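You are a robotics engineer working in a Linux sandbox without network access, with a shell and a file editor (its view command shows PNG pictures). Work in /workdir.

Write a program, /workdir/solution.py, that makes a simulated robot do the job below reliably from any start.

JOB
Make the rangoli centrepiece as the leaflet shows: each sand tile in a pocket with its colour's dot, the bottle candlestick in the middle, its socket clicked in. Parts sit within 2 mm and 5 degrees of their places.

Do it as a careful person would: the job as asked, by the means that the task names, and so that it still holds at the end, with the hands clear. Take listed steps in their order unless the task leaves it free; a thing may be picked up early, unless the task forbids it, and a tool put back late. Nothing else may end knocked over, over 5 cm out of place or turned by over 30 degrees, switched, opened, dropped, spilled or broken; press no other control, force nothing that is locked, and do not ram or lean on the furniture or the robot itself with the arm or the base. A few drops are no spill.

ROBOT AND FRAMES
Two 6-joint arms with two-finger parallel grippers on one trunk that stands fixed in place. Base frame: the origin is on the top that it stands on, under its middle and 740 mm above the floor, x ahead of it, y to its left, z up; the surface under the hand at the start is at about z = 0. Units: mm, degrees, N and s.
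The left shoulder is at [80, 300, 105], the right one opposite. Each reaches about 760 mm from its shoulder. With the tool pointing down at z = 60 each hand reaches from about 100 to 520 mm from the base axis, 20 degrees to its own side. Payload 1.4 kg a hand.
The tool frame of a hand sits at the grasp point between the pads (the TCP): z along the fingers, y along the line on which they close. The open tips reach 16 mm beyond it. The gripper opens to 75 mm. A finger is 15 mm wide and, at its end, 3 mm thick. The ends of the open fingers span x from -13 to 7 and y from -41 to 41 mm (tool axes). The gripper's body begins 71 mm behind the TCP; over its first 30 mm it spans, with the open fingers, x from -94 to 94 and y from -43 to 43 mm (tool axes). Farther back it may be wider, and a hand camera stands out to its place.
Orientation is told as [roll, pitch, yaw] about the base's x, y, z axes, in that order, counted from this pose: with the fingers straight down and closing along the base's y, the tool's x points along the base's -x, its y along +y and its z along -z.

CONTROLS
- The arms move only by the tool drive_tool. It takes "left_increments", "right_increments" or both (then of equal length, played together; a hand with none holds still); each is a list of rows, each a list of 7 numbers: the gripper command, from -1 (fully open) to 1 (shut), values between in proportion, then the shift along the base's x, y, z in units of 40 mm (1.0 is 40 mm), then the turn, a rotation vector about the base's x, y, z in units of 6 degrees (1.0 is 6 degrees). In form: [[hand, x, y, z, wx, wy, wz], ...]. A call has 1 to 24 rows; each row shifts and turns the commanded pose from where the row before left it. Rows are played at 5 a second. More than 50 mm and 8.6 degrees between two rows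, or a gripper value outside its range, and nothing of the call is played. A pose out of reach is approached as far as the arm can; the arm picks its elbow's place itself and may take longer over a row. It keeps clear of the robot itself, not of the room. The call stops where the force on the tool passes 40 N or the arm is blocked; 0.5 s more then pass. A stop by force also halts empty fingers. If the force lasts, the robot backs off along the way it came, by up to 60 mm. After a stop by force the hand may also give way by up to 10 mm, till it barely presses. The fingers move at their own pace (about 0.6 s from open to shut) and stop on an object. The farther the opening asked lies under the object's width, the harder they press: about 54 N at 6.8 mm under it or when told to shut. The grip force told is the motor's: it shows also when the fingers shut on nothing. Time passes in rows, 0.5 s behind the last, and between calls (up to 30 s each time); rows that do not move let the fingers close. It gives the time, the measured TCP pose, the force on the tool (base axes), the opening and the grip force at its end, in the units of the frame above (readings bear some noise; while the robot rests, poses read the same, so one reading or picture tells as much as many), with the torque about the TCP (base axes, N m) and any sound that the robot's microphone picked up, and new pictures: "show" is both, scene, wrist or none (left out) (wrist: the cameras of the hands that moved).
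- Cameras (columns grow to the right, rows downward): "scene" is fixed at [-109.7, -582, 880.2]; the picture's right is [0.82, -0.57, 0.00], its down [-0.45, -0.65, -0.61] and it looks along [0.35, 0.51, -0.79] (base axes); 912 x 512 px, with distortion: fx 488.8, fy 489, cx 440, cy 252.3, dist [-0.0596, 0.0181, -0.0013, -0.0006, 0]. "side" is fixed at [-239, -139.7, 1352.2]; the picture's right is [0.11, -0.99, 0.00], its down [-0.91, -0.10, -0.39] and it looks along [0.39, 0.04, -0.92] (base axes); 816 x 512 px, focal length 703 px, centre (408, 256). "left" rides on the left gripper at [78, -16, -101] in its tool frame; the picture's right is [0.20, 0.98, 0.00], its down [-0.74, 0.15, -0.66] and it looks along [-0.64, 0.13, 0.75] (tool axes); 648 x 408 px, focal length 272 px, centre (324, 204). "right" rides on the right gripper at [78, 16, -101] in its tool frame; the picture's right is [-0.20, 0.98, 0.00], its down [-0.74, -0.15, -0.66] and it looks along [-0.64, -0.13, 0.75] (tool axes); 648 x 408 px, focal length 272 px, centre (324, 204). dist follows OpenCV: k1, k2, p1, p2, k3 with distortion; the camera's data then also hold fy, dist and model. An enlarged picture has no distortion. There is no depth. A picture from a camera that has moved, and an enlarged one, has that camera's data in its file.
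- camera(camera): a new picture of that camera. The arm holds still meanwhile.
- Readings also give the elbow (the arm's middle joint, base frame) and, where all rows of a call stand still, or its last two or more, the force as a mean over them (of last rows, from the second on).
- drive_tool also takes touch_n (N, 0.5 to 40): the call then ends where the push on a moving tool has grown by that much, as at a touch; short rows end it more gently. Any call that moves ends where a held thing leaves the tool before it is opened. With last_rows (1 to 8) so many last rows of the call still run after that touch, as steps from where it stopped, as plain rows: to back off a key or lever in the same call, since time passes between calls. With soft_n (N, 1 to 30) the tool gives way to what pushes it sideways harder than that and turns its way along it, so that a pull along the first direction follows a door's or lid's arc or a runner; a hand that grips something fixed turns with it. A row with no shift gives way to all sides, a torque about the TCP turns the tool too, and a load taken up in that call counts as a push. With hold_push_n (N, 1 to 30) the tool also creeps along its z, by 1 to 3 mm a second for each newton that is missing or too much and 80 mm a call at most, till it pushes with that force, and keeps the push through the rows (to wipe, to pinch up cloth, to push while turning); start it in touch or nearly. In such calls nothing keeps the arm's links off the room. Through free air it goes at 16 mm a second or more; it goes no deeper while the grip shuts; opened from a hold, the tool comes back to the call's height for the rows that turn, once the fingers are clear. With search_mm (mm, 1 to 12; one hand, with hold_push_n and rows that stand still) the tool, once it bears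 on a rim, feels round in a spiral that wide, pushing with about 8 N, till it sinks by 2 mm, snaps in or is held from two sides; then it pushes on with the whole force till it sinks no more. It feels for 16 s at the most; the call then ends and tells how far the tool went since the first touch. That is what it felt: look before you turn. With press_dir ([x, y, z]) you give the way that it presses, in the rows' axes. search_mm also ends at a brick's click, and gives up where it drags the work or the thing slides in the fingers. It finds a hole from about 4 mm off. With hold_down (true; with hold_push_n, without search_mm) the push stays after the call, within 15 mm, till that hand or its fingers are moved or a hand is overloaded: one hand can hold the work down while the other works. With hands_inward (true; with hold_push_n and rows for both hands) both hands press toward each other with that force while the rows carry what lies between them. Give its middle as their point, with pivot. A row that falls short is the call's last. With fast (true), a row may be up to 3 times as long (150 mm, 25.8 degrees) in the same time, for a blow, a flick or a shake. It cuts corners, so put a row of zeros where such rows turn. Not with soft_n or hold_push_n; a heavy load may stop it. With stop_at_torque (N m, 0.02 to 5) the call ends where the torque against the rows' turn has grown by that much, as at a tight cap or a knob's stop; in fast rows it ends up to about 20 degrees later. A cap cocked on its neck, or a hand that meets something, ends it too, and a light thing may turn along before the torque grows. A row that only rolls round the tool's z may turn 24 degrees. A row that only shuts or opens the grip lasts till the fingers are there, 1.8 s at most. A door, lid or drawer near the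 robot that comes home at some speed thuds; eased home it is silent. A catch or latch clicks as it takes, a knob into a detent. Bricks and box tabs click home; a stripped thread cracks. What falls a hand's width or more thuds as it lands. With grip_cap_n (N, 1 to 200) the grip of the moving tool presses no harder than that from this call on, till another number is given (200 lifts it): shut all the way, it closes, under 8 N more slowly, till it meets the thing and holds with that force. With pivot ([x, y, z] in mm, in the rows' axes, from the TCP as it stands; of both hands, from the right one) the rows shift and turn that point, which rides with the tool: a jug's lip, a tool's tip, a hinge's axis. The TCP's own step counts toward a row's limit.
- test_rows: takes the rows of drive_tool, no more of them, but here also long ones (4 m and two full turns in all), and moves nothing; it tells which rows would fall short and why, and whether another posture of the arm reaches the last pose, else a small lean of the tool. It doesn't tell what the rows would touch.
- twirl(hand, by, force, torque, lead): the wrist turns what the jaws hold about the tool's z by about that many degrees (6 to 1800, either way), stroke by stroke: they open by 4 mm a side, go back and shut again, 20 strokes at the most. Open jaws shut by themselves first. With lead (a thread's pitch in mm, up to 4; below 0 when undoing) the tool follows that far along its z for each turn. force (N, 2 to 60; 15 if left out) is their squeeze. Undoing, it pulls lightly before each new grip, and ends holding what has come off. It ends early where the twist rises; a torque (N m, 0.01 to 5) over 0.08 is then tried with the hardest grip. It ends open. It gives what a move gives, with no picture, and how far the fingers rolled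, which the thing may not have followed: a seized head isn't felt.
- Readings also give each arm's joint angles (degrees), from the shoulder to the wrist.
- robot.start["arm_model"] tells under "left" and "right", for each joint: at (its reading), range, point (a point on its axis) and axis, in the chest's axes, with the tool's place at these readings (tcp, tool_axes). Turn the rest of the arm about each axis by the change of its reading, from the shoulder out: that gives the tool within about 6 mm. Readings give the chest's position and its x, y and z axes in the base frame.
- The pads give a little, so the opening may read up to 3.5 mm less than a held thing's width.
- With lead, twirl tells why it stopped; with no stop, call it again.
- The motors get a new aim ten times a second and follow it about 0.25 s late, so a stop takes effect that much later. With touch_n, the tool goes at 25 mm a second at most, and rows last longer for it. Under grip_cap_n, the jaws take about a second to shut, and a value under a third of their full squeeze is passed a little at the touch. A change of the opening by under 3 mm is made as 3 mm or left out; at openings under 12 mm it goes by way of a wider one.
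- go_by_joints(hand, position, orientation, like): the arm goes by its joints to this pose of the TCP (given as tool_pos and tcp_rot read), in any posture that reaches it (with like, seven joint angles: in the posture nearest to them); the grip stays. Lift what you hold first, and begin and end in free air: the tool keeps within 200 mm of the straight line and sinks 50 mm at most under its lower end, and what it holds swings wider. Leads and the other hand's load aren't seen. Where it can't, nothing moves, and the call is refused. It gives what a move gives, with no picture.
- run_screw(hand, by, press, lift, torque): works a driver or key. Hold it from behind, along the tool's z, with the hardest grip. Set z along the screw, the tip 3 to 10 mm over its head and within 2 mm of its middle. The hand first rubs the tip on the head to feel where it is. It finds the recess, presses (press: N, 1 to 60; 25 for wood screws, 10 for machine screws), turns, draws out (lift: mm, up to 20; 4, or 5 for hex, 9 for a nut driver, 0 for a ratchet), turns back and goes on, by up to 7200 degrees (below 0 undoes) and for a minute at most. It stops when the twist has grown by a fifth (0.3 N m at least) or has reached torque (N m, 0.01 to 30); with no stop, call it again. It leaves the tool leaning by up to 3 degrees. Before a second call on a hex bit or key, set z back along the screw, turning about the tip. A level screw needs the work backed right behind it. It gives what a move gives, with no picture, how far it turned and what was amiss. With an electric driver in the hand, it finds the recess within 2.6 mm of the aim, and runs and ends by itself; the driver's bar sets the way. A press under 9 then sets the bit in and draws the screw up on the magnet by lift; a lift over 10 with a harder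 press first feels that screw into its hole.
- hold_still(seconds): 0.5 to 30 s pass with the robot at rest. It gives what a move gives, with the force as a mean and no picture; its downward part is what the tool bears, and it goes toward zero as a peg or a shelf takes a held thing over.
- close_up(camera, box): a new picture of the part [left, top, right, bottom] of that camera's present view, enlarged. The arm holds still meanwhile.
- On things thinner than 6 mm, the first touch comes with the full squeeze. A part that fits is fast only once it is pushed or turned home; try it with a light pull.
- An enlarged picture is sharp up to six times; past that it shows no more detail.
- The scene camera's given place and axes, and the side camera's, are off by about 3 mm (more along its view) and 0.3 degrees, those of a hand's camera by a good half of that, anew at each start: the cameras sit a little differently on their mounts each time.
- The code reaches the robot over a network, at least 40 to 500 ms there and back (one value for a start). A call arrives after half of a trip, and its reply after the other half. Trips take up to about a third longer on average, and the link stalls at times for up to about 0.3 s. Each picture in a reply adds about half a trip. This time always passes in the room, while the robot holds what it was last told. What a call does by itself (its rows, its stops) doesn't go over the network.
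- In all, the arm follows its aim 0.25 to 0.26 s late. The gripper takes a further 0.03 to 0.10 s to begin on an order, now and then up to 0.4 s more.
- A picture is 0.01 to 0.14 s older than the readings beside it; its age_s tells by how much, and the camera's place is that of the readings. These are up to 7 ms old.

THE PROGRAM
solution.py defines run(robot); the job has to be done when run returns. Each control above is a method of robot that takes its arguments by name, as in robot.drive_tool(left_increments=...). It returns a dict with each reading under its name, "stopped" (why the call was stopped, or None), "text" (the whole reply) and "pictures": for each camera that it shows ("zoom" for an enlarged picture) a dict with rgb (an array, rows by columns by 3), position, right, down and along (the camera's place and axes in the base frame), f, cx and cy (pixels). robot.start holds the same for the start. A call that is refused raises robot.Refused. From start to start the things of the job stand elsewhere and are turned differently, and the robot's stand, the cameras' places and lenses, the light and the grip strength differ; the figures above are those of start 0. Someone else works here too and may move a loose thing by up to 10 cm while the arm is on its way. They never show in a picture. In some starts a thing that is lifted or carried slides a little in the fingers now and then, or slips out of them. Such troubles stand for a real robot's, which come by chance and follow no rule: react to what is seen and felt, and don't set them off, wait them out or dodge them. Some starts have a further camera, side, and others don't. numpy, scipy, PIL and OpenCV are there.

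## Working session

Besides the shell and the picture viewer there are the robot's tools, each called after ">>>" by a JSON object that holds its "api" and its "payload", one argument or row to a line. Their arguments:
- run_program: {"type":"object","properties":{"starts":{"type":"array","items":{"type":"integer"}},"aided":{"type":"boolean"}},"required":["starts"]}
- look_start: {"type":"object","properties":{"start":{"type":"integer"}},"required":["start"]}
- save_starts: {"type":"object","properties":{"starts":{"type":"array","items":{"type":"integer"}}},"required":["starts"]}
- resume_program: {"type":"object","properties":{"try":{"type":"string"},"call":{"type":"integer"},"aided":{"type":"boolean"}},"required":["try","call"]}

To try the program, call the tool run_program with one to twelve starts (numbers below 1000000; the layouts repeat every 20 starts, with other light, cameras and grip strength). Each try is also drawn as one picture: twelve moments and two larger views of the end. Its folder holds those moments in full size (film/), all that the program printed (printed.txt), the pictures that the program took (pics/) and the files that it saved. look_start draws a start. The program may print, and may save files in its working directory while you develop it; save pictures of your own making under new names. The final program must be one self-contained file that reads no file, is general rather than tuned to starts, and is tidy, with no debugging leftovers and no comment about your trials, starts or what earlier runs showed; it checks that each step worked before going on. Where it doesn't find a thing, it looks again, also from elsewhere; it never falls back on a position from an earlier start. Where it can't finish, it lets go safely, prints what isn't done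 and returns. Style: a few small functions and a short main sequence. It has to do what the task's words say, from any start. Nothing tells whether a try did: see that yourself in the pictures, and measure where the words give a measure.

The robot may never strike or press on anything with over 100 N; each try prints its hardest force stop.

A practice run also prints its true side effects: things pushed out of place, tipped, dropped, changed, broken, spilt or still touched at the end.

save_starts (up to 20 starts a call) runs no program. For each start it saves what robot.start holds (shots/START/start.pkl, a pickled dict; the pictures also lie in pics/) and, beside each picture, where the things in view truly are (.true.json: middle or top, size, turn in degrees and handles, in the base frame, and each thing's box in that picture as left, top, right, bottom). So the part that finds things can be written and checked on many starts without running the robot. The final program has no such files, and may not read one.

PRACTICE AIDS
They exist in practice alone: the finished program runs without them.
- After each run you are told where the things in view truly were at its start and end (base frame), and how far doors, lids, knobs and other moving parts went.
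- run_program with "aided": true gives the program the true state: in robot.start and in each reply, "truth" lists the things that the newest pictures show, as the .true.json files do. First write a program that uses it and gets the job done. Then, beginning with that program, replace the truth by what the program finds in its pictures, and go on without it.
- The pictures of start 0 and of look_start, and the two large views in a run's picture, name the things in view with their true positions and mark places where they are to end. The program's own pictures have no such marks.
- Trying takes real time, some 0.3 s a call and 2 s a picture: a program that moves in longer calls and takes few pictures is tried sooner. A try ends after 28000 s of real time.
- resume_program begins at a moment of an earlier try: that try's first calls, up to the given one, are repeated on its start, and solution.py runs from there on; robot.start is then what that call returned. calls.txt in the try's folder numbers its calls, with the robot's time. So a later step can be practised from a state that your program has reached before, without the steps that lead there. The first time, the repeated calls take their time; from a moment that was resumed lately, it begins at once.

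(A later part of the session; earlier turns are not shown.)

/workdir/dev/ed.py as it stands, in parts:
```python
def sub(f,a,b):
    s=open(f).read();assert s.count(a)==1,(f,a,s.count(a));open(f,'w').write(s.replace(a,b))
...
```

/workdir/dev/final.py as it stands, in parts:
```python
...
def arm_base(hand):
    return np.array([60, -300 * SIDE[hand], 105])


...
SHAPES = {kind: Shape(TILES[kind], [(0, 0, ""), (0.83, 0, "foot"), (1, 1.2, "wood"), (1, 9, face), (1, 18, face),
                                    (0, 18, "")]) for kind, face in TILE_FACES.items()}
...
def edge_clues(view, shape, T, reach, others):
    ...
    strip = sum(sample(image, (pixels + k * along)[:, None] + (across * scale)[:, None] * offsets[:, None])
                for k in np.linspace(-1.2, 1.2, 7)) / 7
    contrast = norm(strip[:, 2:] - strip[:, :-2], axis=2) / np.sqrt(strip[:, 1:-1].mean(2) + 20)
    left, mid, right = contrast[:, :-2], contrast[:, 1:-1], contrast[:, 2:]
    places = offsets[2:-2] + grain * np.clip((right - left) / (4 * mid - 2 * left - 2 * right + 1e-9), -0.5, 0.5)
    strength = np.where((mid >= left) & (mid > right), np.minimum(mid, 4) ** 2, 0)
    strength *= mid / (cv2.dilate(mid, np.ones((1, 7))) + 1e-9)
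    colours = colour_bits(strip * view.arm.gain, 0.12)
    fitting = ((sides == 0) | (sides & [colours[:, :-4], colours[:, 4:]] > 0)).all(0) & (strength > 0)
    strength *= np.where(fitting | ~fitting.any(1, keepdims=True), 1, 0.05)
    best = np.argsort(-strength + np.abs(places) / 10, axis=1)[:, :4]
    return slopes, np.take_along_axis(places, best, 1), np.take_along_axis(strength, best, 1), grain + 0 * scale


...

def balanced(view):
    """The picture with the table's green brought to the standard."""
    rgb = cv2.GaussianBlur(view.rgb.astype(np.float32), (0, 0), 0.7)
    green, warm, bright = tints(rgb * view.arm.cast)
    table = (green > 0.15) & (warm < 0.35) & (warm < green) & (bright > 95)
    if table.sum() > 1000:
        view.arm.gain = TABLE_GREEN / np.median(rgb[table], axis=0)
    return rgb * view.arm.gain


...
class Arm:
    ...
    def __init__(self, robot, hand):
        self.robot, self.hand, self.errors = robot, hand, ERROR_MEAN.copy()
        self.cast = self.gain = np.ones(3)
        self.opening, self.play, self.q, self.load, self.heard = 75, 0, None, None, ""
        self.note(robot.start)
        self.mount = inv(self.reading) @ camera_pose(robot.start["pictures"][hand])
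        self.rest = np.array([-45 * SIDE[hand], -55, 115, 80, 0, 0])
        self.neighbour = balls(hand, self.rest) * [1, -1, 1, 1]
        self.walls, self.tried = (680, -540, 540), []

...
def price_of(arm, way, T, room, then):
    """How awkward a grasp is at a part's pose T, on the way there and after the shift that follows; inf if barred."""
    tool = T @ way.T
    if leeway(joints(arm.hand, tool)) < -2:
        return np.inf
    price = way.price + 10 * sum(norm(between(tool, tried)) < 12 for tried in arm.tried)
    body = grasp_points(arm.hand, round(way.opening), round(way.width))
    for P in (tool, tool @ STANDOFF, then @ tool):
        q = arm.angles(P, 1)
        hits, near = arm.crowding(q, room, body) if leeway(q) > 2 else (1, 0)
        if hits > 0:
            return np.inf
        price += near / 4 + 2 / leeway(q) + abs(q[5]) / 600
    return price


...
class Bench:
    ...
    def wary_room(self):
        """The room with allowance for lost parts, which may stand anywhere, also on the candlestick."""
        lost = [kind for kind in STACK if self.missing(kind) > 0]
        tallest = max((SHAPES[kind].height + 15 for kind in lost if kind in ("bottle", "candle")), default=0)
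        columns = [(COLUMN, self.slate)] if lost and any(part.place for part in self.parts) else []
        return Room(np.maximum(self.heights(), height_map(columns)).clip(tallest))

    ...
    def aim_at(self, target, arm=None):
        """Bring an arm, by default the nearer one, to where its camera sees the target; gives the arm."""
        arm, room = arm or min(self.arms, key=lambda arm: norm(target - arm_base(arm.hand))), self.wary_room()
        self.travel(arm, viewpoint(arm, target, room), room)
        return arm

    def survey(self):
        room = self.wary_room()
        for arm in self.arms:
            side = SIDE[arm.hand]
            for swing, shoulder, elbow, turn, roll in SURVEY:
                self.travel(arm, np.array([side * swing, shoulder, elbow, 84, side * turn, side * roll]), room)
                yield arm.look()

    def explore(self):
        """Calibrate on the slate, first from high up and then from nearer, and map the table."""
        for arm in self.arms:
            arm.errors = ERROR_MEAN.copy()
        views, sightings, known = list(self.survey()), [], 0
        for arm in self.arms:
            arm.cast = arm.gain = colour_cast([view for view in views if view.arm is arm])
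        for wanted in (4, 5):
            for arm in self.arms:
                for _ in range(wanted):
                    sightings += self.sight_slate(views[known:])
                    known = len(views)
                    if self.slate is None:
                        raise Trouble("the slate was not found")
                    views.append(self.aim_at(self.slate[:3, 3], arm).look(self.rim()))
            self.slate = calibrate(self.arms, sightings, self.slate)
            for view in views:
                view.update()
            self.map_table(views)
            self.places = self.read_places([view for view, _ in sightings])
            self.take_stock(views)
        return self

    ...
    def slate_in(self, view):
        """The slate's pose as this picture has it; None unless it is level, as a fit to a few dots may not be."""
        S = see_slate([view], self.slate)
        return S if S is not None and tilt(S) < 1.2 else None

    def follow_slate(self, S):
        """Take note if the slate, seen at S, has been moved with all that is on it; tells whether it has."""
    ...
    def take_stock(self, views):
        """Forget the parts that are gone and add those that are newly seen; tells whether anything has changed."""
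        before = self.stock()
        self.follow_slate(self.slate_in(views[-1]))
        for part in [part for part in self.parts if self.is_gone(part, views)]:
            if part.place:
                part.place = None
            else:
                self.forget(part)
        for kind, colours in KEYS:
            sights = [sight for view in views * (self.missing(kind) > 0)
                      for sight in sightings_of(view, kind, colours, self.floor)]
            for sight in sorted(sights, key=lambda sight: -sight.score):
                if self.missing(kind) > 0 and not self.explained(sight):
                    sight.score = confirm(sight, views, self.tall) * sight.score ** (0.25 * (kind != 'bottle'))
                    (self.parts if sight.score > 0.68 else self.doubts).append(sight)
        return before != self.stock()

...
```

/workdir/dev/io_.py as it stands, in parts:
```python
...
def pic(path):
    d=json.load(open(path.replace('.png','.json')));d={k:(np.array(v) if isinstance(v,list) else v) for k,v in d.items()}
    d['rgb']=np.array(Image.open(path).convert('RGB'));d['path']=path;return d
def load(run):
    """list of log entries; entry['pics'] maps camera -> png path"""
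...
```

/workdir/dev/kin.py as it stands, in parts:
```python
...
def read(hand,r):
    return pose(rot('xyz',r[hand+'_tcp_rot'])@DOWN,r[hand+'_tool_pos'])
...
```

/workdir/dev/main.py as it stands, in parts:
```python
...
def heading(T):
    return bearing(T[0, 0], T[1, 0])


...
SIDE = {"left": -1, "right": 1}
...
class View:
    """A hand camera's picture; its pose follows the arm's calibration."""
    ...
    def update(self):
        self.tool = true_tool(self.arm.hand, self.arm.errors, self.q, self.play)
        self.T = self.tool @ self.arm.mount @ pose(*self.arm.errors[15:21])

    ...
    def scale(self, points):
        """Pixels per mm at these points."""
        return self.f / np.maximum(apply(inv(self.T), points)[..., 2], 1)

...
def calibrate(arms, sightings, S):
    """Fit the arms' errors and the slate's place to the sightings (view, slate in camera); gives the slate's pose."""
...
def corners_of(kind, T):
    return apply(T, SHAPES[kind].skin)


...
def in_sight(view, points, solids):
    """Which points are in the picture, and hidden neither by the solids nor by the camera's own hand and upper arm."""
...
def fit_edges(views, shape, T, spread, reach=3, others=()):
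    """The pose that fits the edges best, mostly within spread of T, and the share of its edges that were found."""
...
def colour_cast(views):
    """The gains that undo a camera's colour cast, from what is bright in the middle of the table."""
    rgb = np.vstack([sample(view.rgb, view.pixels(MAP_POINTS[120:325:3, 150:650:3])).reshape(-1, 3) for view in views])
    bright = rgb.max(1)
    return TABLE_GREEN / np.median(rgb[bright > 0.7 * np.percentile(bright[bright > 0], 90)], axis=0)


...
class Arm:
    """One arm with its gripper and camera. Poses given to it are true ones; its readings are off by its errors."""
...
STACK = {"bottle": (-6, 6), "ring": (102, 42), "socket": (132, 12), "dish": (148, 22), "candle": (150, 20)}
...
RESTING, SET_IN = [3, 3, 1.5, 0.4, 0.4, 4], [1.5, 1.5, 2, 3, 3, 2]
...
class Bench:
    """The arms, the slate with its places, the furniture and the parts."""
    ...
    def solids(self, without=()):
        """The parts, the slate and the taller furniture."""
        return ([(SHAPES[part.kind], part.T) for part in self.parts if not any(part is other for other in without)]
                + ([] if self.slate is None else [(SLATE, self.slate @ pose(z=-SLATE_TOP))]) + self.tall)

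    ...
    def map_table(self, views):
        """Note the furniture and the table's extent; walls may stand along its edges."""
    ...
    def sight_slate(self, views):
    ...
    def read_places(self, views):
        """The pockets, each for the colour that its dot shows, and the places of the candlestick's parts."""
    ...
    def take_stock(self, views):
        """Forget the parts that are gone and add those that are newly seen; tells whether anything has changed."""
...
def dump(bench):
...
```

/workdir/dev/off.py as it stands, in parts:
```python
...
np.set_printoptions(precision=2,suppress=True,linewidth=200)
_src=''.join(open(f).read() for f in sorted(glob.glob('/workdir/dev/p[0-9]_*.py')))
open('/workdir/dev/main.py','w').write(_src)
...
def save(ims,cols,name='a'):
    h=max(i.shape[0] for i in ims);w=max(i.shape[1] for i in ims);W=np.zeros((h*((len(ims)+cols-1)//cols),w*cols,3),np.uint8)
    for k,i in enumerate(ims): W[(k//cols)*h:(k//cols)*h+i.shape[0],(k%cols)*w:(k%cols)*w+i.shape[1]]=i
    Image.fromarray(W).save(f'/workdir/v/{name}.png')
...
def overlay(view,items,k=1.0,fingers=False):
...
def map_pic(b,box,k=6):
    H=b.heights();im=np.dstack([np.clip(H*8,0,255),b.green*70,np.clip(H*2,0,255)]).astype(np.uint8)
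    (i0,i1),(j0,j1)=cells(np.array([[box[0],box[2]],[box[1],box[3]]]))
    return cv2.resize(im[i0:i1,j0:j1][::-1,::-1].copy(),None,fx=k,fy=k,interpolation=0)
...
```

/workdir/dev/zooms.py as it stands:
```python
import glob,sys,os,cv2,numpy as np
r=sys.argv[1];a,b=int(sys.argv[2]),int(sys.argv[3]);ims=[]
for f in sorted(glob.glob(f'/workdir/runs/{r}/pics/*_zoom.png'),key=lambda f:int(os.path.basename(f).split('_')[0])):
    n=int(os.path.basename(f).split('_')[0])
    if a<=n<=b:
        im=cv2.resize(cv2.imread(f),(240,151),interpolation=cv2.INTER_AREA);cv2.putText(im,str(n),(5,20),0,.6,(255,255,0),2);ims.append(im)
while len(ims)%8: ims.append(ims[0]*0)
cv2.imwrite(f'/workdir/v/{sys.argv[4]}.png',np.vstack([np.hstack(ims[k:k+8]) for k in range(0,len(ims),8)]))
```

View /workdir/v/a.png

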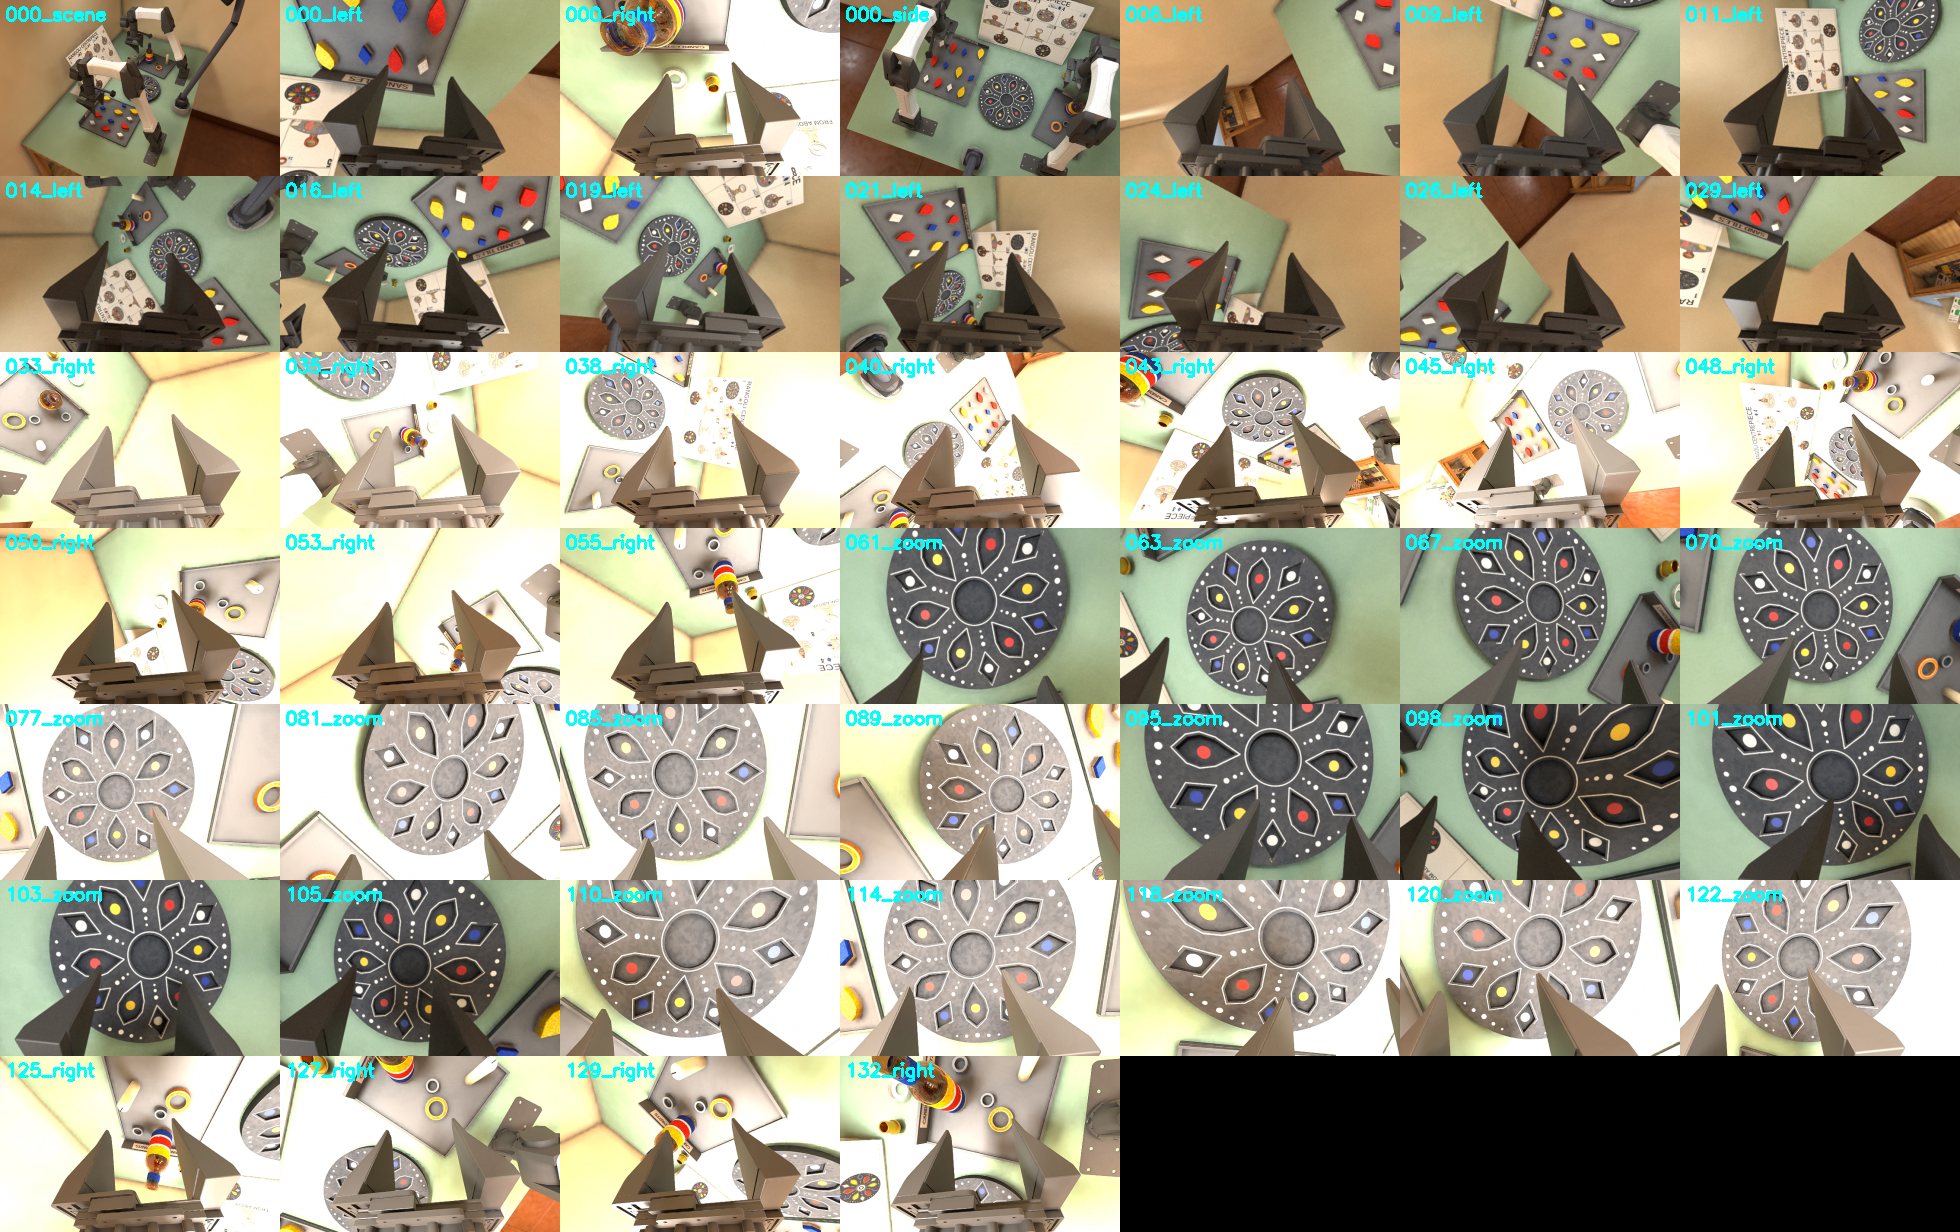

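```bash
cd /workdir/dev; cat > t81.py <<'E'
from off import *
import pickle
run='046_start30006';R=f'/workdir/runs/{run}/pics/'
names=sorted((os.path.basename(f)[:-4] for f in glob.glob(R+'*.png')),key=lambda n:int(n.split('_')[0]))
names=[n for n in names if not n.startswith('000')]
st=pickle.load(open('/workdir/shots/30006/start.pkl','rb'))
A={h:Arm(SimpleNamespace(start=st),h) for h in SIDE}
i=0
order=['left']*4+['right']*4+['left']*5+['right']*5
V=[View(A[n.split('_')[1]],pic(R+n+'.png')) for n in names[i:i+20]]+[View(A[h],pic(R+n+'.png')) for h,n in zip(order,names[i+20:i+38])]
for h in A: A[h].cast=A[h].gain=colour_cast([v for v in V[:20] if v.arm is A[h]]);print(h,A[h].cast)
b=Bench(list(A.values()));sg=b.sight_slate(V);print(Counter(v.arm.hand for v,_ in sg));b.slate=calibrate(b.arms,sg,b.slate)
for v in V: v.update()
b.map_table(V);b.places=b.read_places([v for v,_ in sg]);b.take_stock(V)
print(b.slate[:3,3],heading(b.slate),[(p.kind,p.T[:3,3].round()) for p in b.parts],[p.kind for p in b.places],b.arms[0].walls)
print([(p.kind,p.T[:3,3].round(),round(p.score,2)) for p in b.doubts])
save([map_pic(b,(-190,750,-790,790),2)],1,'b')
for v in V: print(v.arm.hand,(v.rgb.max(2)>=254).mean().round(2),(v.rgb.min(2)>=250).mean().round(2),end=' | ')
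E
time python t81.py
```

```text
left [0.97 1.03 1.11]
right [0.63 0.74 0.7 ]
Counter({'left': 12, 'right': 12})
cal 24 1.8 [1.2, 1.3, 1.4, 1.7]
[279.72 -62.44  20.  ] 53.0080377436437 [('bottle', array([ 329., -353.,    0.])), ('yellow petal', array([252., 143.,   0.])), ('yellow petal', array([336., 184.,   0.])), ('yellow petal', array([461., 111.,   0.])), ('red petal', array([258., 258.,   0.])), ('red petal', array([449., 247.,   0.])), ('red petal', array([354., 312.,   0.])), ('white diamond', array([262., 317.,   0.])), ('white diamond', array([258., 201.,   0.])), ('white diamond', array([532.,  -6.,   0.])), ('blue diamond', array([356., 254.,   0.])), ('blue diamond', array([447., 190.,   0.])), ('blue diamond', array([331., 128.,   0.])), ('candle', array([ 571., -273.,    0.])), ('socket', array([ 292., 1108.,   -0.]))] ['yellow petal', 'red petal', 'yellow petal', 'red petal', 'yellow petal', 'red petal', 'white diamond', 'blue diamond', 'white diamond', 'blue diamond', 'white diamond', 'blue diamond', 'bottle', 'ring', 'socket', 'dish', 'candle'] (np.float32(758.0), np.float32(-800.0), np.float32(798.0))
[('dish', array([ 455., -383.,   -0.]), np.float64(0.34)), ('dish', array([ 456., -382.,   -0.]), np.float64(0.34)), ('ring', array([ 230., -311.,    0.]), np.float64(0.59)), ('ring', array([ 230., -311.,    0.]), np.float64(0.59)), ('ring', array([ 235., -314.,    0.]), np.float64(0.45)), ('ring', array([ 236., -317.,   -0.]), np.float64(0.47)), ('ring', array([545., 619.,   0.]), np.float64(0.44)), ('ring', array([ 407., 1443.,   -0.]), np.float64(0.5)), ('white diamond', array([448., 307.,   0.]), np.float64(0.6)), ('white diamond', array([448., 307.,   0.]), np.float64(0.6)), ('white diamond', array([448., 307.,   0.]), np.float64(0.59)), ('white diamond',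 array([452., 309.,   0.]), np.float64(0.62)), ('blue diamond', array([333., 120.,   0.]), np.float64(0.66)), ('blue diamond', array([329., 121.,   0.]), np.float64(0.64)), ('blue diamond', array([329., 121.,   0.]), np.float64(0.64)), ('blue diamond', array([329., 121.,   0.]), np.float64(0.61)), ('candle', array([ 192., -388.,    0.]), np.float64(0.52)), ('candle', array([ 190., -384.,    0.]), np.float64(0.54)), ('candle', array([439., 308.,   0.]), np.float64(0.47)), ('socket', array([ 474., -294.,   -0.]), np.float64(0.56))]
left 0.01 0.0 | left 0.02 0.0 | left 0.01 0.0 | left 0.0 0.0 | left 0.02 0.0 | left 0.04 0.0 | left 0.0 0.0 | left 0.0 0.0 | left 0.0 0.0 | left 0.03 0.0 | right 0.59 0.03 | right 0.57 0.24 | right 0.6 0.34 | right 0.62 0.32 | right 0.48 0.28 | right 0.61 0.27 | right 0.54 0.23 | right 0.53 0.09 | right 0.65 0.16 | right 0.57 0.18 | left 0.02 0.01 | left 0.03 0.01 | left 0.01 0.0 | left 0.03 0.02 | right 0.37 0.27 | right 0.5 0.43 | right 0.34 0.27 | right 0.39 0.18 | left 0.02 0.01 | left 0.0 0.0 | left 0.01 0.0 | left 0.02 0.01 | left 0.01 0.0 | right 0.28 0.23 | right 0.32 0.23 | right 0.27 0.17 | right 0.28 0.2 | right 0.39 0.37 | 
real	0m29.163s
user	0m30.946s
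sys	0m0.559s
```

View /workdir/v/b.png

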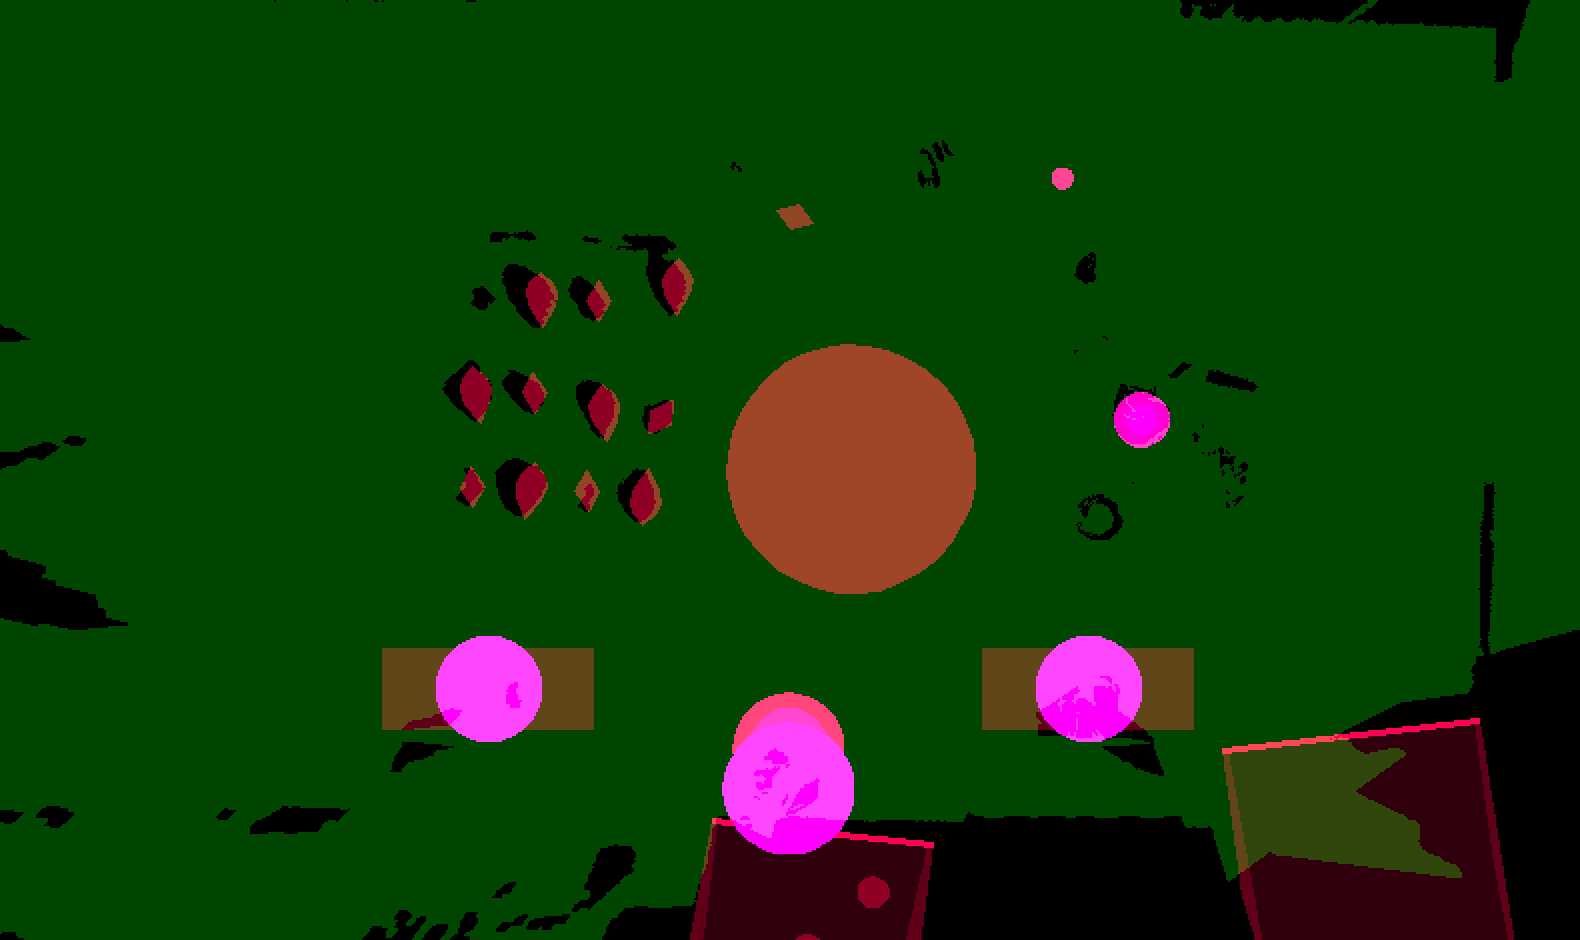

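```bash
cd /workdir; cat > dev/t82.py <<'E'
import glob,cv2,numpy as np,os
D={}
for f in glob.glob('/workdir/runs/*/pics/000_left.png')+glob.glob('/workdir/runs/*/pics/000_right.png')+glob.glob('/workdir/shots/*/pics/000_left.png')+glob.glob('/workdir/shots/*/pics/000_right.png'):
    s=int(f.split('/')[3].split('start')[-1]);k=(s,os.path.basename(f)[4])
    if k in D: continue
    im=cv2.imread(f);D[k]=((im[...,1]>=250).mean(),(im.max(2)>=250).mean(),np.median(im[...,1]),np.percentile(im[...,1],90))
print(len(D))
for k in sorted(D,key=lambda k:-D[k][0])[:14]: print(k,np.round(D[k],2))
print('dark')
for k in sorted(D,key=lambda k:D[k][3])[:6]: print(k,np.round(D[k],2))
print([ (k,D[k][2]) for k in sorted(D) if k[0]%20==6 and k[1]=='r'])
E
python dev/t82.py
```

```text
474
(30006, 'r') [  0.47   0.51 243.   255.  ]
(30001, 'r') [  0.27   0.27 170.   255.  ]
(1065, 'r') [1.90e-01 2.00e-01 1.70e+02 2.55e+02]
(3020, 'r') [1.90e-01 2.00e-01 1.69e+02 2.54e+02]
(20019, 'r') [1.30e-01 1.30e-01 1.53e+02 2.53e+02]
(3028, 'r') [1.20e-01 1.50e-01 1.43e+02 2.53e+02]
(20019, 'l') [1.10e-01 1.20e-01 1.63e+02 2.53e+02]
(26, 'r') [1.10e-01 1.10e-01 1.45e+02 2.51e+02]
(3022, 'r') [1.10e-01 1.20e-01 1.41e+02 2.53e+02]
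(30007, 'r') [1.10e-01 1.30e-01 1.27e+02 2.51e+02]
(1004, 'r') [1.00e-01 1.20e-01 1.51e+02 2.50e+02]
(1102, 'r') [1.00e-01 1.10e-01 1.41e+02 2.48e+02]
(3024, 'l') [1.00e-01 1.20e-01 1.84e+02 2.45e+02]
(1032, 'r') [1.00e-01 1.20e-01 1.35e+02 2.48e+02]
dark
(2009, 'l') [  0.   0.  79. 113.]
(20010, 'l') [  0.   0. 106. 139.]
(1020, 'l') [  0.   0. 107. 142.]
(10007, 'l') [  0.   0. 118. 144.]
(14, 'l') [  0.   0. 112. 149.]
(1071, 'l') [  0.   0. 114. 151.]
[((6, 'r'), np.float64(120.0)), ((26, 'r'), np.float64(145.0)), ((1006, 'r'), np.float64(117.0)), ((1026, 'r'), np.float64(105.0)), ((1046, 'r'), np.float64(127.0)), ((1066, 'r'), np.float64(112.0)), ((1086, 'r'), np.float64(115.0)), ((2006, 'r'), np.float64(114.0)), ((3026, 'r'), np.float64(133.0)), ((4006, 'r'), np.float64(116.0)), ((10006, 'r'), np.float64(111.0)), ((30006, 'r'), np.float64(243.0))]
```

>>> {"api": "save_starts", "payload": {
  "starts": [50006,50026,50046,50066,50086,50106,50126,50146,50166,50186,50000,50001,50002,50004,50005,50007,50008,50009,50010,50011]
}}

```text
shots/50006: start.pkl, pics/000_scene.true.json, pics/000_right.true.json, pics/000_left.true.json, pics/000_side.true.json
shots/50026: start.pkl, pics/000_scene.true.json, pics/000_right.true.json, pics/000_left.true.json, pics/000_side.true.json
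shots/50046: start.pkl, pics/000_scene.true.json, pics/000_right.true.json, pics/000_left.true.json, pics/000_side.true.json
shots/50066: start.pkl, pics/000_scene.true.json, pics/000_right.true.json, pics/000_left.true.json, pics/000_side.true.json
shots/50086: start.pkl, pics/000_scene.true.json, pics/000_right.true.json, pics/000_left.true.json, pics/000_side.true.json
shots/50106: start.pkl, pics/000_scene.true.json, pics/000_right.true.json, pics/000_left.true.json, pics/000_side.true.json
shots/50126: start.pkl, pics/000_scene.true.json, pics/000_right.true.json, pics/000_left.true.json, pics/000_side.true.json
shots/50146: start.pkl, pics/000_scene.true.json, pics/000_right.true.json, pics/000_left.true.json, pics/000_side.true.json
shots/50166: start.pkl, pics/000_scene.true.json, pics/000_right.true.json, pics/000_left.true.json, pics/000_side.true.json
shots/50186: start.pkl, pics/000_scene.true.json, pics/000_right.true.json, pics/000_left.true.json, pics/000_side.true.json
shots/50000: start.pkl, pics/000_scene.true.json, pics/000_right.true.json, pics/000_left.true.json, pics/000_side.true.json
shots/50001: start.pkl, pics/000_scene.true.json, pics/000_right.true.json, pics/000_left.true.json, pics/000_side.true.json
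shots/50002: start.pkl, pics/000_scene.true.json, pics/000_right.true.json, pics/000_left.true.json, pics/000_side.true.json
shots/50004: start.pkl, pics/000_scene.true.json, pics/000_right.true.json, pics/000_left.true.json, pics/000_side.true.json
shots/50005: start.pkl, pics/000_scene.true.json, pics/000_right.true.json, pics/000_left.true.json, pics/000_side.true.json
shots/50007: start.pkl, pics/000_scene.true.json, pics/000_right.true.json, pics/000_left.true.json, pics/000_side.true.json
shots/50008: start.pkl, pics/000_scene.true.json, pics/000_right.true.json, pics/000_left.true.json, pics/000_side.true.json
shots/50009: start.pkl, pics/000_scene.true.json, pics/000_right.true.json, pics/000_left.true.json, pics/000_side.true.json
shots/50010: start.pkl, pics/000_scene.true.json, pics/000_right.true.json, pics/000_left.true.json, pics/000_side.true.json
shots/50011: start.pkl, pics/000_scene.true.json, pics/000_right.true.json, pics/000_left.true.json, pics/000_side.true.json
```

```bash
cd /workdir; python dev/t82.py | head -8; python - <<'E'
import glob,cv2,numpy as np,os
# clipped share over the survey pictures of each recent run
out=[]
for r in sorted(glob.glob('/workdir/runs/0[34]*_start*')):
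    for h in('left','right'):
        fs=sorted(glob.glob(r+f'/pics/*_{h}.png'),key=lambda f:int(os.path.basename(f).split('_')[0]))[1:11]
        if len(fs)==10: out.append((round(float(np.mean([(cv2.imread(f).max(2)>=250).mean() for f in fs])),3),r.split('/')[-1],h))
out.sort(reverse=True);print(len(out),out[:10])
E
cat runs/046_start30000/printed.txt
```

```text
514
(30006, 'r') [  0.47   0.51 243.   255.  ]
(30001, 'r') [  0.27   0.27 170.   255.  ]
(1065, 'r') [1.90e-01 2.00e-01 1.70e+02 2.55e+02]
(3020, 'r') [1.90e-01 2.00e-01 1.69e+02 2.54e+02]
(50046, 'l') [1.80e-01 3.30e-01 2.09e+02 2.55e+02]
(20019, 'r') [1.30e-01 1.30e-01 1.53e+02 2.53e+02]
(3028, 'r') [1.20e-01 1.50e-01 1.43e+02 2.53e+02]
192 [(0.603, '046_start30006', 'right'), (0.222, '033_start3024', 'left'), (0.114, '046_start30001', 'right'), (0.111, '030_start2010', 'right'), (0.11, '032_start2010', 'right'), (0.06, '032_start2010', 'left'), (0.06, '030_start2010', 'left'), (0.058, '044_start10010', 'right'), (0.058, '042_start10010', 'right'), (0.056, '033_start3021', 'right')]
Trouble: the yellow petal does not go into its place
Trouble: the blue diamond does not go into its place
Trouble: the blue diamond does not go into its place
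Trouble: the blue diamond does not go into its place
Trouble: the blue diamond does not go into its place
Trouble: the ring needs another grasp
Trouble: the candle does not sit right
```

```bash
cd /workdir/dev; mkdir -p bak046; cp p[0-9]_*.py final.py bak046/; cat ed.py build.py; grep -n "self.cast = self.gain\|arm.cast = arm.gain\|def map_table\|def take_stock\|def aim_at\|def read_places\|price = way.price\|fitting = \|def colour_cast" p[0-9]_*.py
cat > e90.py <<'E'
from ed import sub
import glob
def where(s): return next(f for f in sorted(glob.glob('p[0-9]_*.py')) if s in open(f).read())
def S(a,b): sub(where(a),a,b)
S('''def balanced(view):''','''def glare(views):
    """The share of these pictures that is overexposed."""
    return np.mean([view.rgb.max(2) >= 250 for view in views])


def true_to_colour(views):
    return [view for view in views if not view.arm.dazzled]


def balanced(view):''')
S('''        self.cast = self.gain = np.ones(3)
''','''        self.cast = self.gain = np.ones(3)
        self.dazzled = False
''')
S('''        for arm in self.arms:
            arm.cast = arm.gain = colour_cast([view for view in views if view.arm is arm])
''','''        for arm in self.arms:
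            own = [view for view in views if view.arm is arm]
            arm.cast = arm.gain = colour_cast(own)
            arm.dazzled = glare(own) > max(0.33, glare(views))
''')
S('''            self.map_table(views)
            self.places = self.read_places([view for view, _ in sightings])
''','''            self.map_table(true_to_colour(views))
            self.places = self.read_places(true_to_colour(view for view, _ in sightings))
''')
S('''        self.follow_slate(self.slate_in(views[-1]))
''','''        self.follow_slate(self.slate_in(views[-1]))
        views = true_to_colour(views)
''')
S('''by default the nearer one, to where its camera sees the target; gives the arm."""
        arm, room = arm or min(self.arms, key=lambda arm: norm(target - arm_base(arm.hand))), self.wary_room()
''','''by default the better placed one, to where its camera sees the target; gives the arm."""
        arm = arm or min(self.arms, key=lambda arm: (arm.dazzled, norm(target - arm_base(arm.hand))))
        room = self.wary_room()
''')
S('''    price = way.price + 10 * sum(''','''    price = way.price + 6 * arm.dazzled + 10 * sum(''')
S('''    fitting = ((sides == 0) | (sides''','''    fitting = (view.arm.dazzled | (sides == 0) | (sides''')
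E
python e90.py
cat > t83.py <<'E'
from off import *
import pickle
run='046_start30006';R=f'/workdir/runs/{run}/pics/'
names=sorted((os.path.basename(f)[:-4] for f in glob.glob(R+'*.png')),key=lambda n:int(n.split('_')[0]))
names=[n for n in names if not n.startswith('000')]
st=pickle.load(open('/workdir/shots/30006/start.pkl','rb'))
A={h:Arm(SimpleNamespace(start=st),h) for h in SIDE}
order=['left']*4+['right']*4+['left']*5+['right']*5
V=[View(A[n.split('_')[1]],pic(R+n+'.png')) for n in names[:20]]+[View(A[h],pic(R+n+'.png')) for h,n in zip(order,names[20:38])]
for h in A:
    own=[v for v in V[:20] if v.arm is A[h]];A[h].cast=A[h].gain=colour_cast(own);A[h].dazzled=glare(own)>max(.33,glare(V[:20]));print(h,A[h].dazzled)
b=Bench(list(A.values()));sg=b.sight_slate(V);b.slate=calibrate(b.arms,sg,b.slate)
for v in V: v.update()
b.map_table(true_to_colour(V));b.places=b.read_places(true_to_colour(v for v,_ in sg));b.take_stock(V)
print(b.slate[:3,3],heading(b.slate),[(p.kind,p.T[:3,3].round().tolist()) for p in b.parts],b.arms[0].walls)
print([(p.kind,p.T[:3,3].round().tolist(),round(float(p.score),2)) for p in b.doubts])
m=map_pic(b,(-190,750,-790,790),1)
W={n:View(A['right'],pic(R+n+'.png')) for n in names[38:] if n.endswith('right')}
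for a in b.arms: a.robot=None
pickle.dump((b,V,W),open('b30006.pkl','wb'))
save([m,overlay(W['132_right'],b.tall[-2:]+[(SHAPES[p.kind],p.T) for p in b.parts])],2)
E
time python t83.py
```

```text
def sub(f,a,b):
    s=open(f).read();assert s.count(a)==1,(f,a,s.count(a));open(f,'w').write(s.replace(a,b))
def cut(f,a,b,new):
    """replace from a up to (not including) b"""
    s=open(f).read();i=s.index(a);j=s.index(b,i+1) if b else len(s);open(f,'w').write(s[:i]+new+s[j:])
import glob,re,sys
src=''.join(open(f).read().rstrip('\n')+'\n' for f in sorted(glob.glob('/workdir/dev/p[1-7]_*.py')))
lines=[l for l in src.split('\n') if not re.match(r'\s*(log|dump)\(',l)]
src=re.sub(r'\n{4,}','\n\n\n','\n'.join(lines))
compile(src,'solution.py','exec')
assert not re.search(r'[^.\w](log|dump|F)\(',src)
open('/workdir/dev/final.py','w').write(src)
for n,l in enumerate(src.split('\n'),1):
    if len(l)>120: print(n,len(l),l.strip()[:70])
print(src.count('\n'),'lines')
p3_parts.py:161:    fitting = ((sides == 0) | (sides & [colours[:, :-4], colours[:, 4:]] > 0)).all(0) & (strength > 0)
p4_find.py:25:def colour_cast(views):
p5_arm.py:10:        self.cast = self.gain = np.ones(3)
p6_plan.py:50:    price = way.price + 10 * sum(norm(between(tool, tried)) < 12 for tried in arm.tried)
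p7_job.py:64:    def aim_at(self, target, arm=None):
p7_job.py:84:            arm.cast = arm.gain = colour_cast([view for view in views if view.arm is arm])
p7_job.py:103:    def map_table(self, views):
p7_job.py:123:    def read_places(self, views):
p7_job.py:165:    def take_stock(self, views):
left False
right True
cal 24 1.8 [1.2, 1.3, 1.4, 1.7]
[279.72 -62.44  20.  ] 53.0080377436437 [('bottle', [327.0, -348.0, 6.0]), ('dish', [456.0, -381.0, -0.0]), ('ring', [230.0, -306.0, 6.0]), ('yellow petal', [335.0, 184.0, 6.0]), ('yellow petal', [252.0, 143.0, 6.0]), ('yellow petal', [454.0, 115.0, 6.0]), ('red petal', [259.0, 259.0, 6.0]), ('red petal', [443.0, 249.0, 6.0]), ('red petal', [353.0, 313.0, 6.0]), ('white diamond', [255.0, 201.0, 6.0]), ('white diamond', [262.0, 317.0, 6.0]), ('white diamond', [446.0, 307.0, 6.0]), ('blue diamond', [351.0, 254.0, 6.0]), ('blue diamond', [439.0, 191.0, 6.0]), ('blue diamond', [328.0, 122.0, 6.0]), ('candle', [191.0, -384.0, 6.0]), ('socket', [474.0, -294.0, -0.0])] (np.float32(736.0), np.float32(-688.0), np.float32(564.0))
[]
real	0m19.009s
user	0m20.515s
sys	0m0.571s
```

View /workdir/v/a.png

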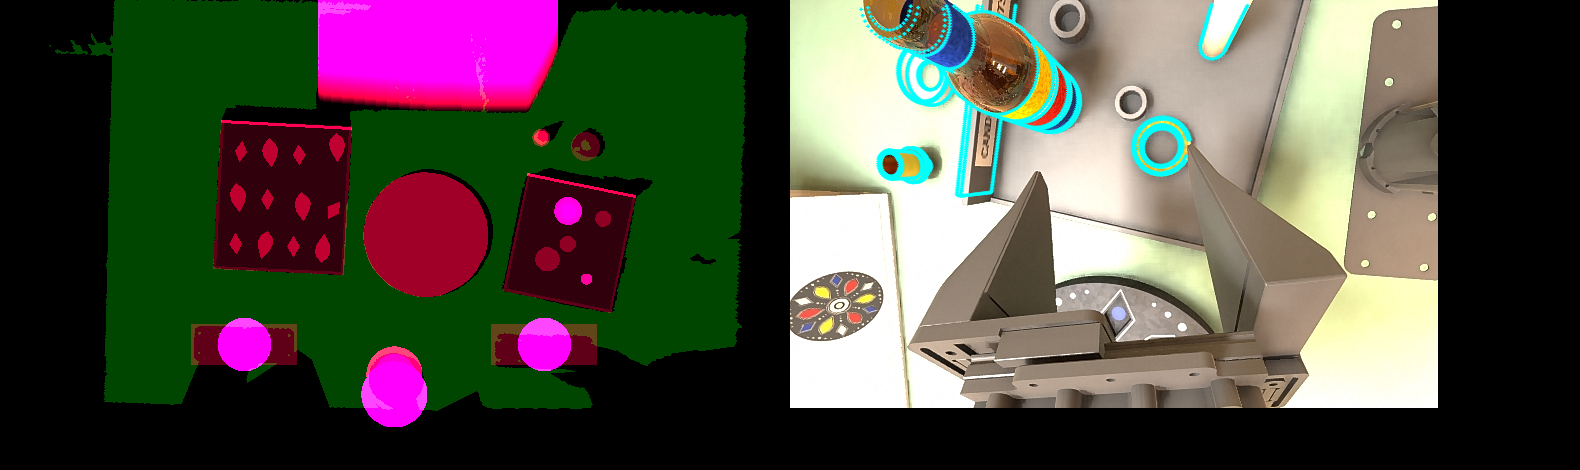

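```bash
cd /workdir/dev; cat > t84.py <<'E'
from off import *
import pickle
b,V,W=pickle.load(open('b30006.pkl','rb'))
for p in b.parts:
    if p.kind not in STACK: continue
    out=[]
    for n,v in W.items():
        v.update()
        if v.scale(p.T[:3,3])>1.0 and in_sight(v,corners_of(p.kind,p.T),b.solids([p])).mean()>.9:
            T,s=fit_edges([v],SHAPES[p.kind],p.T,RESTING,7,b.solids([p]));out.append((n[:3],round(float(s),2),(T-p.T)[:3,3].round(1).tolist()))
    print(p.kind,out[:8])
E
python t84.py; cd ..; python dev/zooms.py 046_start30000 0 400 a; awk '$4=="camera"||$4=="close_up"{printf "%s:%s ",$1,substr($4,1,2)}' runs/046_start30000/calls.txt | cut -c1-1500
```

```text
bottle [('132', 0.91, [-1.3, -0.0, 0.1]), ('480', 0.91, [-1.5, -1.5, -0.3])]
dish [('402', 0.63, [2.1, 0.3, 0.1]), ('560', 0.73, [1.5, 0.7, 0.6]), ('632', 0.81, [1.0, 1.9, -0.2]), ('635', 0.39, [-0.1, 0.9, -0.3])]
ring [('125', 0.95, [0.4, -0.0, -0.2]), ('127', 0.99, [-0.3, 0.4, 0.1]), ('129', 0.96, [0.4, 0.4, -0.2]), ('132', 1.0, [-0.3, 0.9, 0.2]), ('148', 0.99, [-0.7, -0.2, 0.6]), ('226', 0.99, [0.1, 1.2, -0.0]), ('228', 0.97, [-0.2, -0.4, 0.4]), ('279', 0.96, [0.8, 0.6, -0.1])]
candle [('125', 0.95, [-0.7, -0.1, 0.3]), ('127', 0.91, [-0.9, 0.0, 0.4]), ('223', 0.98, [-0.7, 0.4, 0.5]), ('226', 0.9, [-0.6, 0.8, 0.1]), ('228', 0.92, [-1.1, -0.5, 0.6]), ('288', 0.92, [-1.0, -0.3, 0.6]), ('314', 0.89, [-1.2, -0.0, 0.5]), ('392', 0.94, [-0.2, -0.2, 0.3])]
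socket [('281', 0.65, [0.7, -0.7, -0.2]), ('402', 0.84, [1.1, -0.4, 0.1]), ('413', 0.86, [1.9, -0.9, 0.1]), ('560', 0.66, [1.1, 0.0, -0.1]), ('565', 0.91, [0.1, -0.6, -0.6]), ('585', 0.89, [-1.0, -0.1, -0.6]), ('632', 0.95, [-0.6, 0.4, -0.6]), ('638', 0.92, [0.9, -1.7, 0.1])]
4:ca 6:ca 8:ca 10:ca 12:ca 14:ca 16:ca 18:ca 20:ca 22:ca 25:ca 27:ca 29:ca 31:ca 33:ca 35:ca 37:ca 39:ca 41:ca 43:ca 47:cl 49:cl 52:cl 55:cl 60:cl 62:cl 64:cl 66:cl 71:cl 73:cl 75:cl 77:cl 80:cl 84:cl 86:cl 88:cl 90:cl 93:cl 97:ca 98:cl 105:cl 106:ca 113:ca 114:cl 117:ca 118:cl 124:cl 125:ca 135:ca 136:cl 141:ca 142:cl 150:cl 151:ca 158:ca 159:cl 161:ca 162:cl 173:cl 174:ca 185:cl 186:ca 195:cl 196:ca 207:cl 208:ca 218:cl 224:ca 225:cl 227:ca 228:cl 239:cl 240:ca 251:ca 252:cl 256:ca 257:cl 264:cl 265:ca 276:ca 277:cl 283:ca 284:cl 300:cl 301:ca 311:ca 312:cl 316:ca 317:cl 324:cl 325:ca 336:ca 337:cl 339:ca 340:cl 346:cl 347:ca 356:ca 357:cl 359:ca 360:cl 368:cl 369:ca 381:ca 382:cl 387:ca 388:cl 396:cl 397:ca 406:cl 407:ca 417:cl 418:ca 425:cl 426:ca 435:cl 440:ca 441:cl 443:ca 444:cl 452:cl 453:ca 464:ca 465:cl 467:ca 468:cl 480:cl 481:ca 490:ca 491:cl 495:ca 496:cl 505:cl 511:ca 512:cl 517:ca 518:cl 524:cl 525:ca 533:cl 534:ca 544:cl 545:ca 554:cl 555:ca 568:cl 573:ca 574:cl 576:ca 577:cl 585:cl 586:ca 594:cl 595:ca 604:cl 605:ca 614:cl 615:ca 628:cl 633:ca 634:cl 636:ca 637:cl 644:cl 645:ca 657:cl 658:ca 670:cl 671:ca 682:cl 683:ca 694:cl 700:ca 701:cl 703:ca 704:cl 713:cl 714:ca 725:cl 726:ca 738:cl 739:ca 747:ca 748:cl 750:ca 751:cl 756:cl 759:cl 760:ca 768:ca 769:cl 772:ca 773:cl 775:ca 776:cl 781:cl 785:cl 786:ca 787:cl 809:ca 810:cl 812:ca 813:cl 820:cl 823:cl 824:ca 825:cl 840:ca 841:cl 843:ca 844:cl 854:cl 858:cl 859:ca 860:cl 870:ca 871:cl 873:ca 874:cl 880:cl 883
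```

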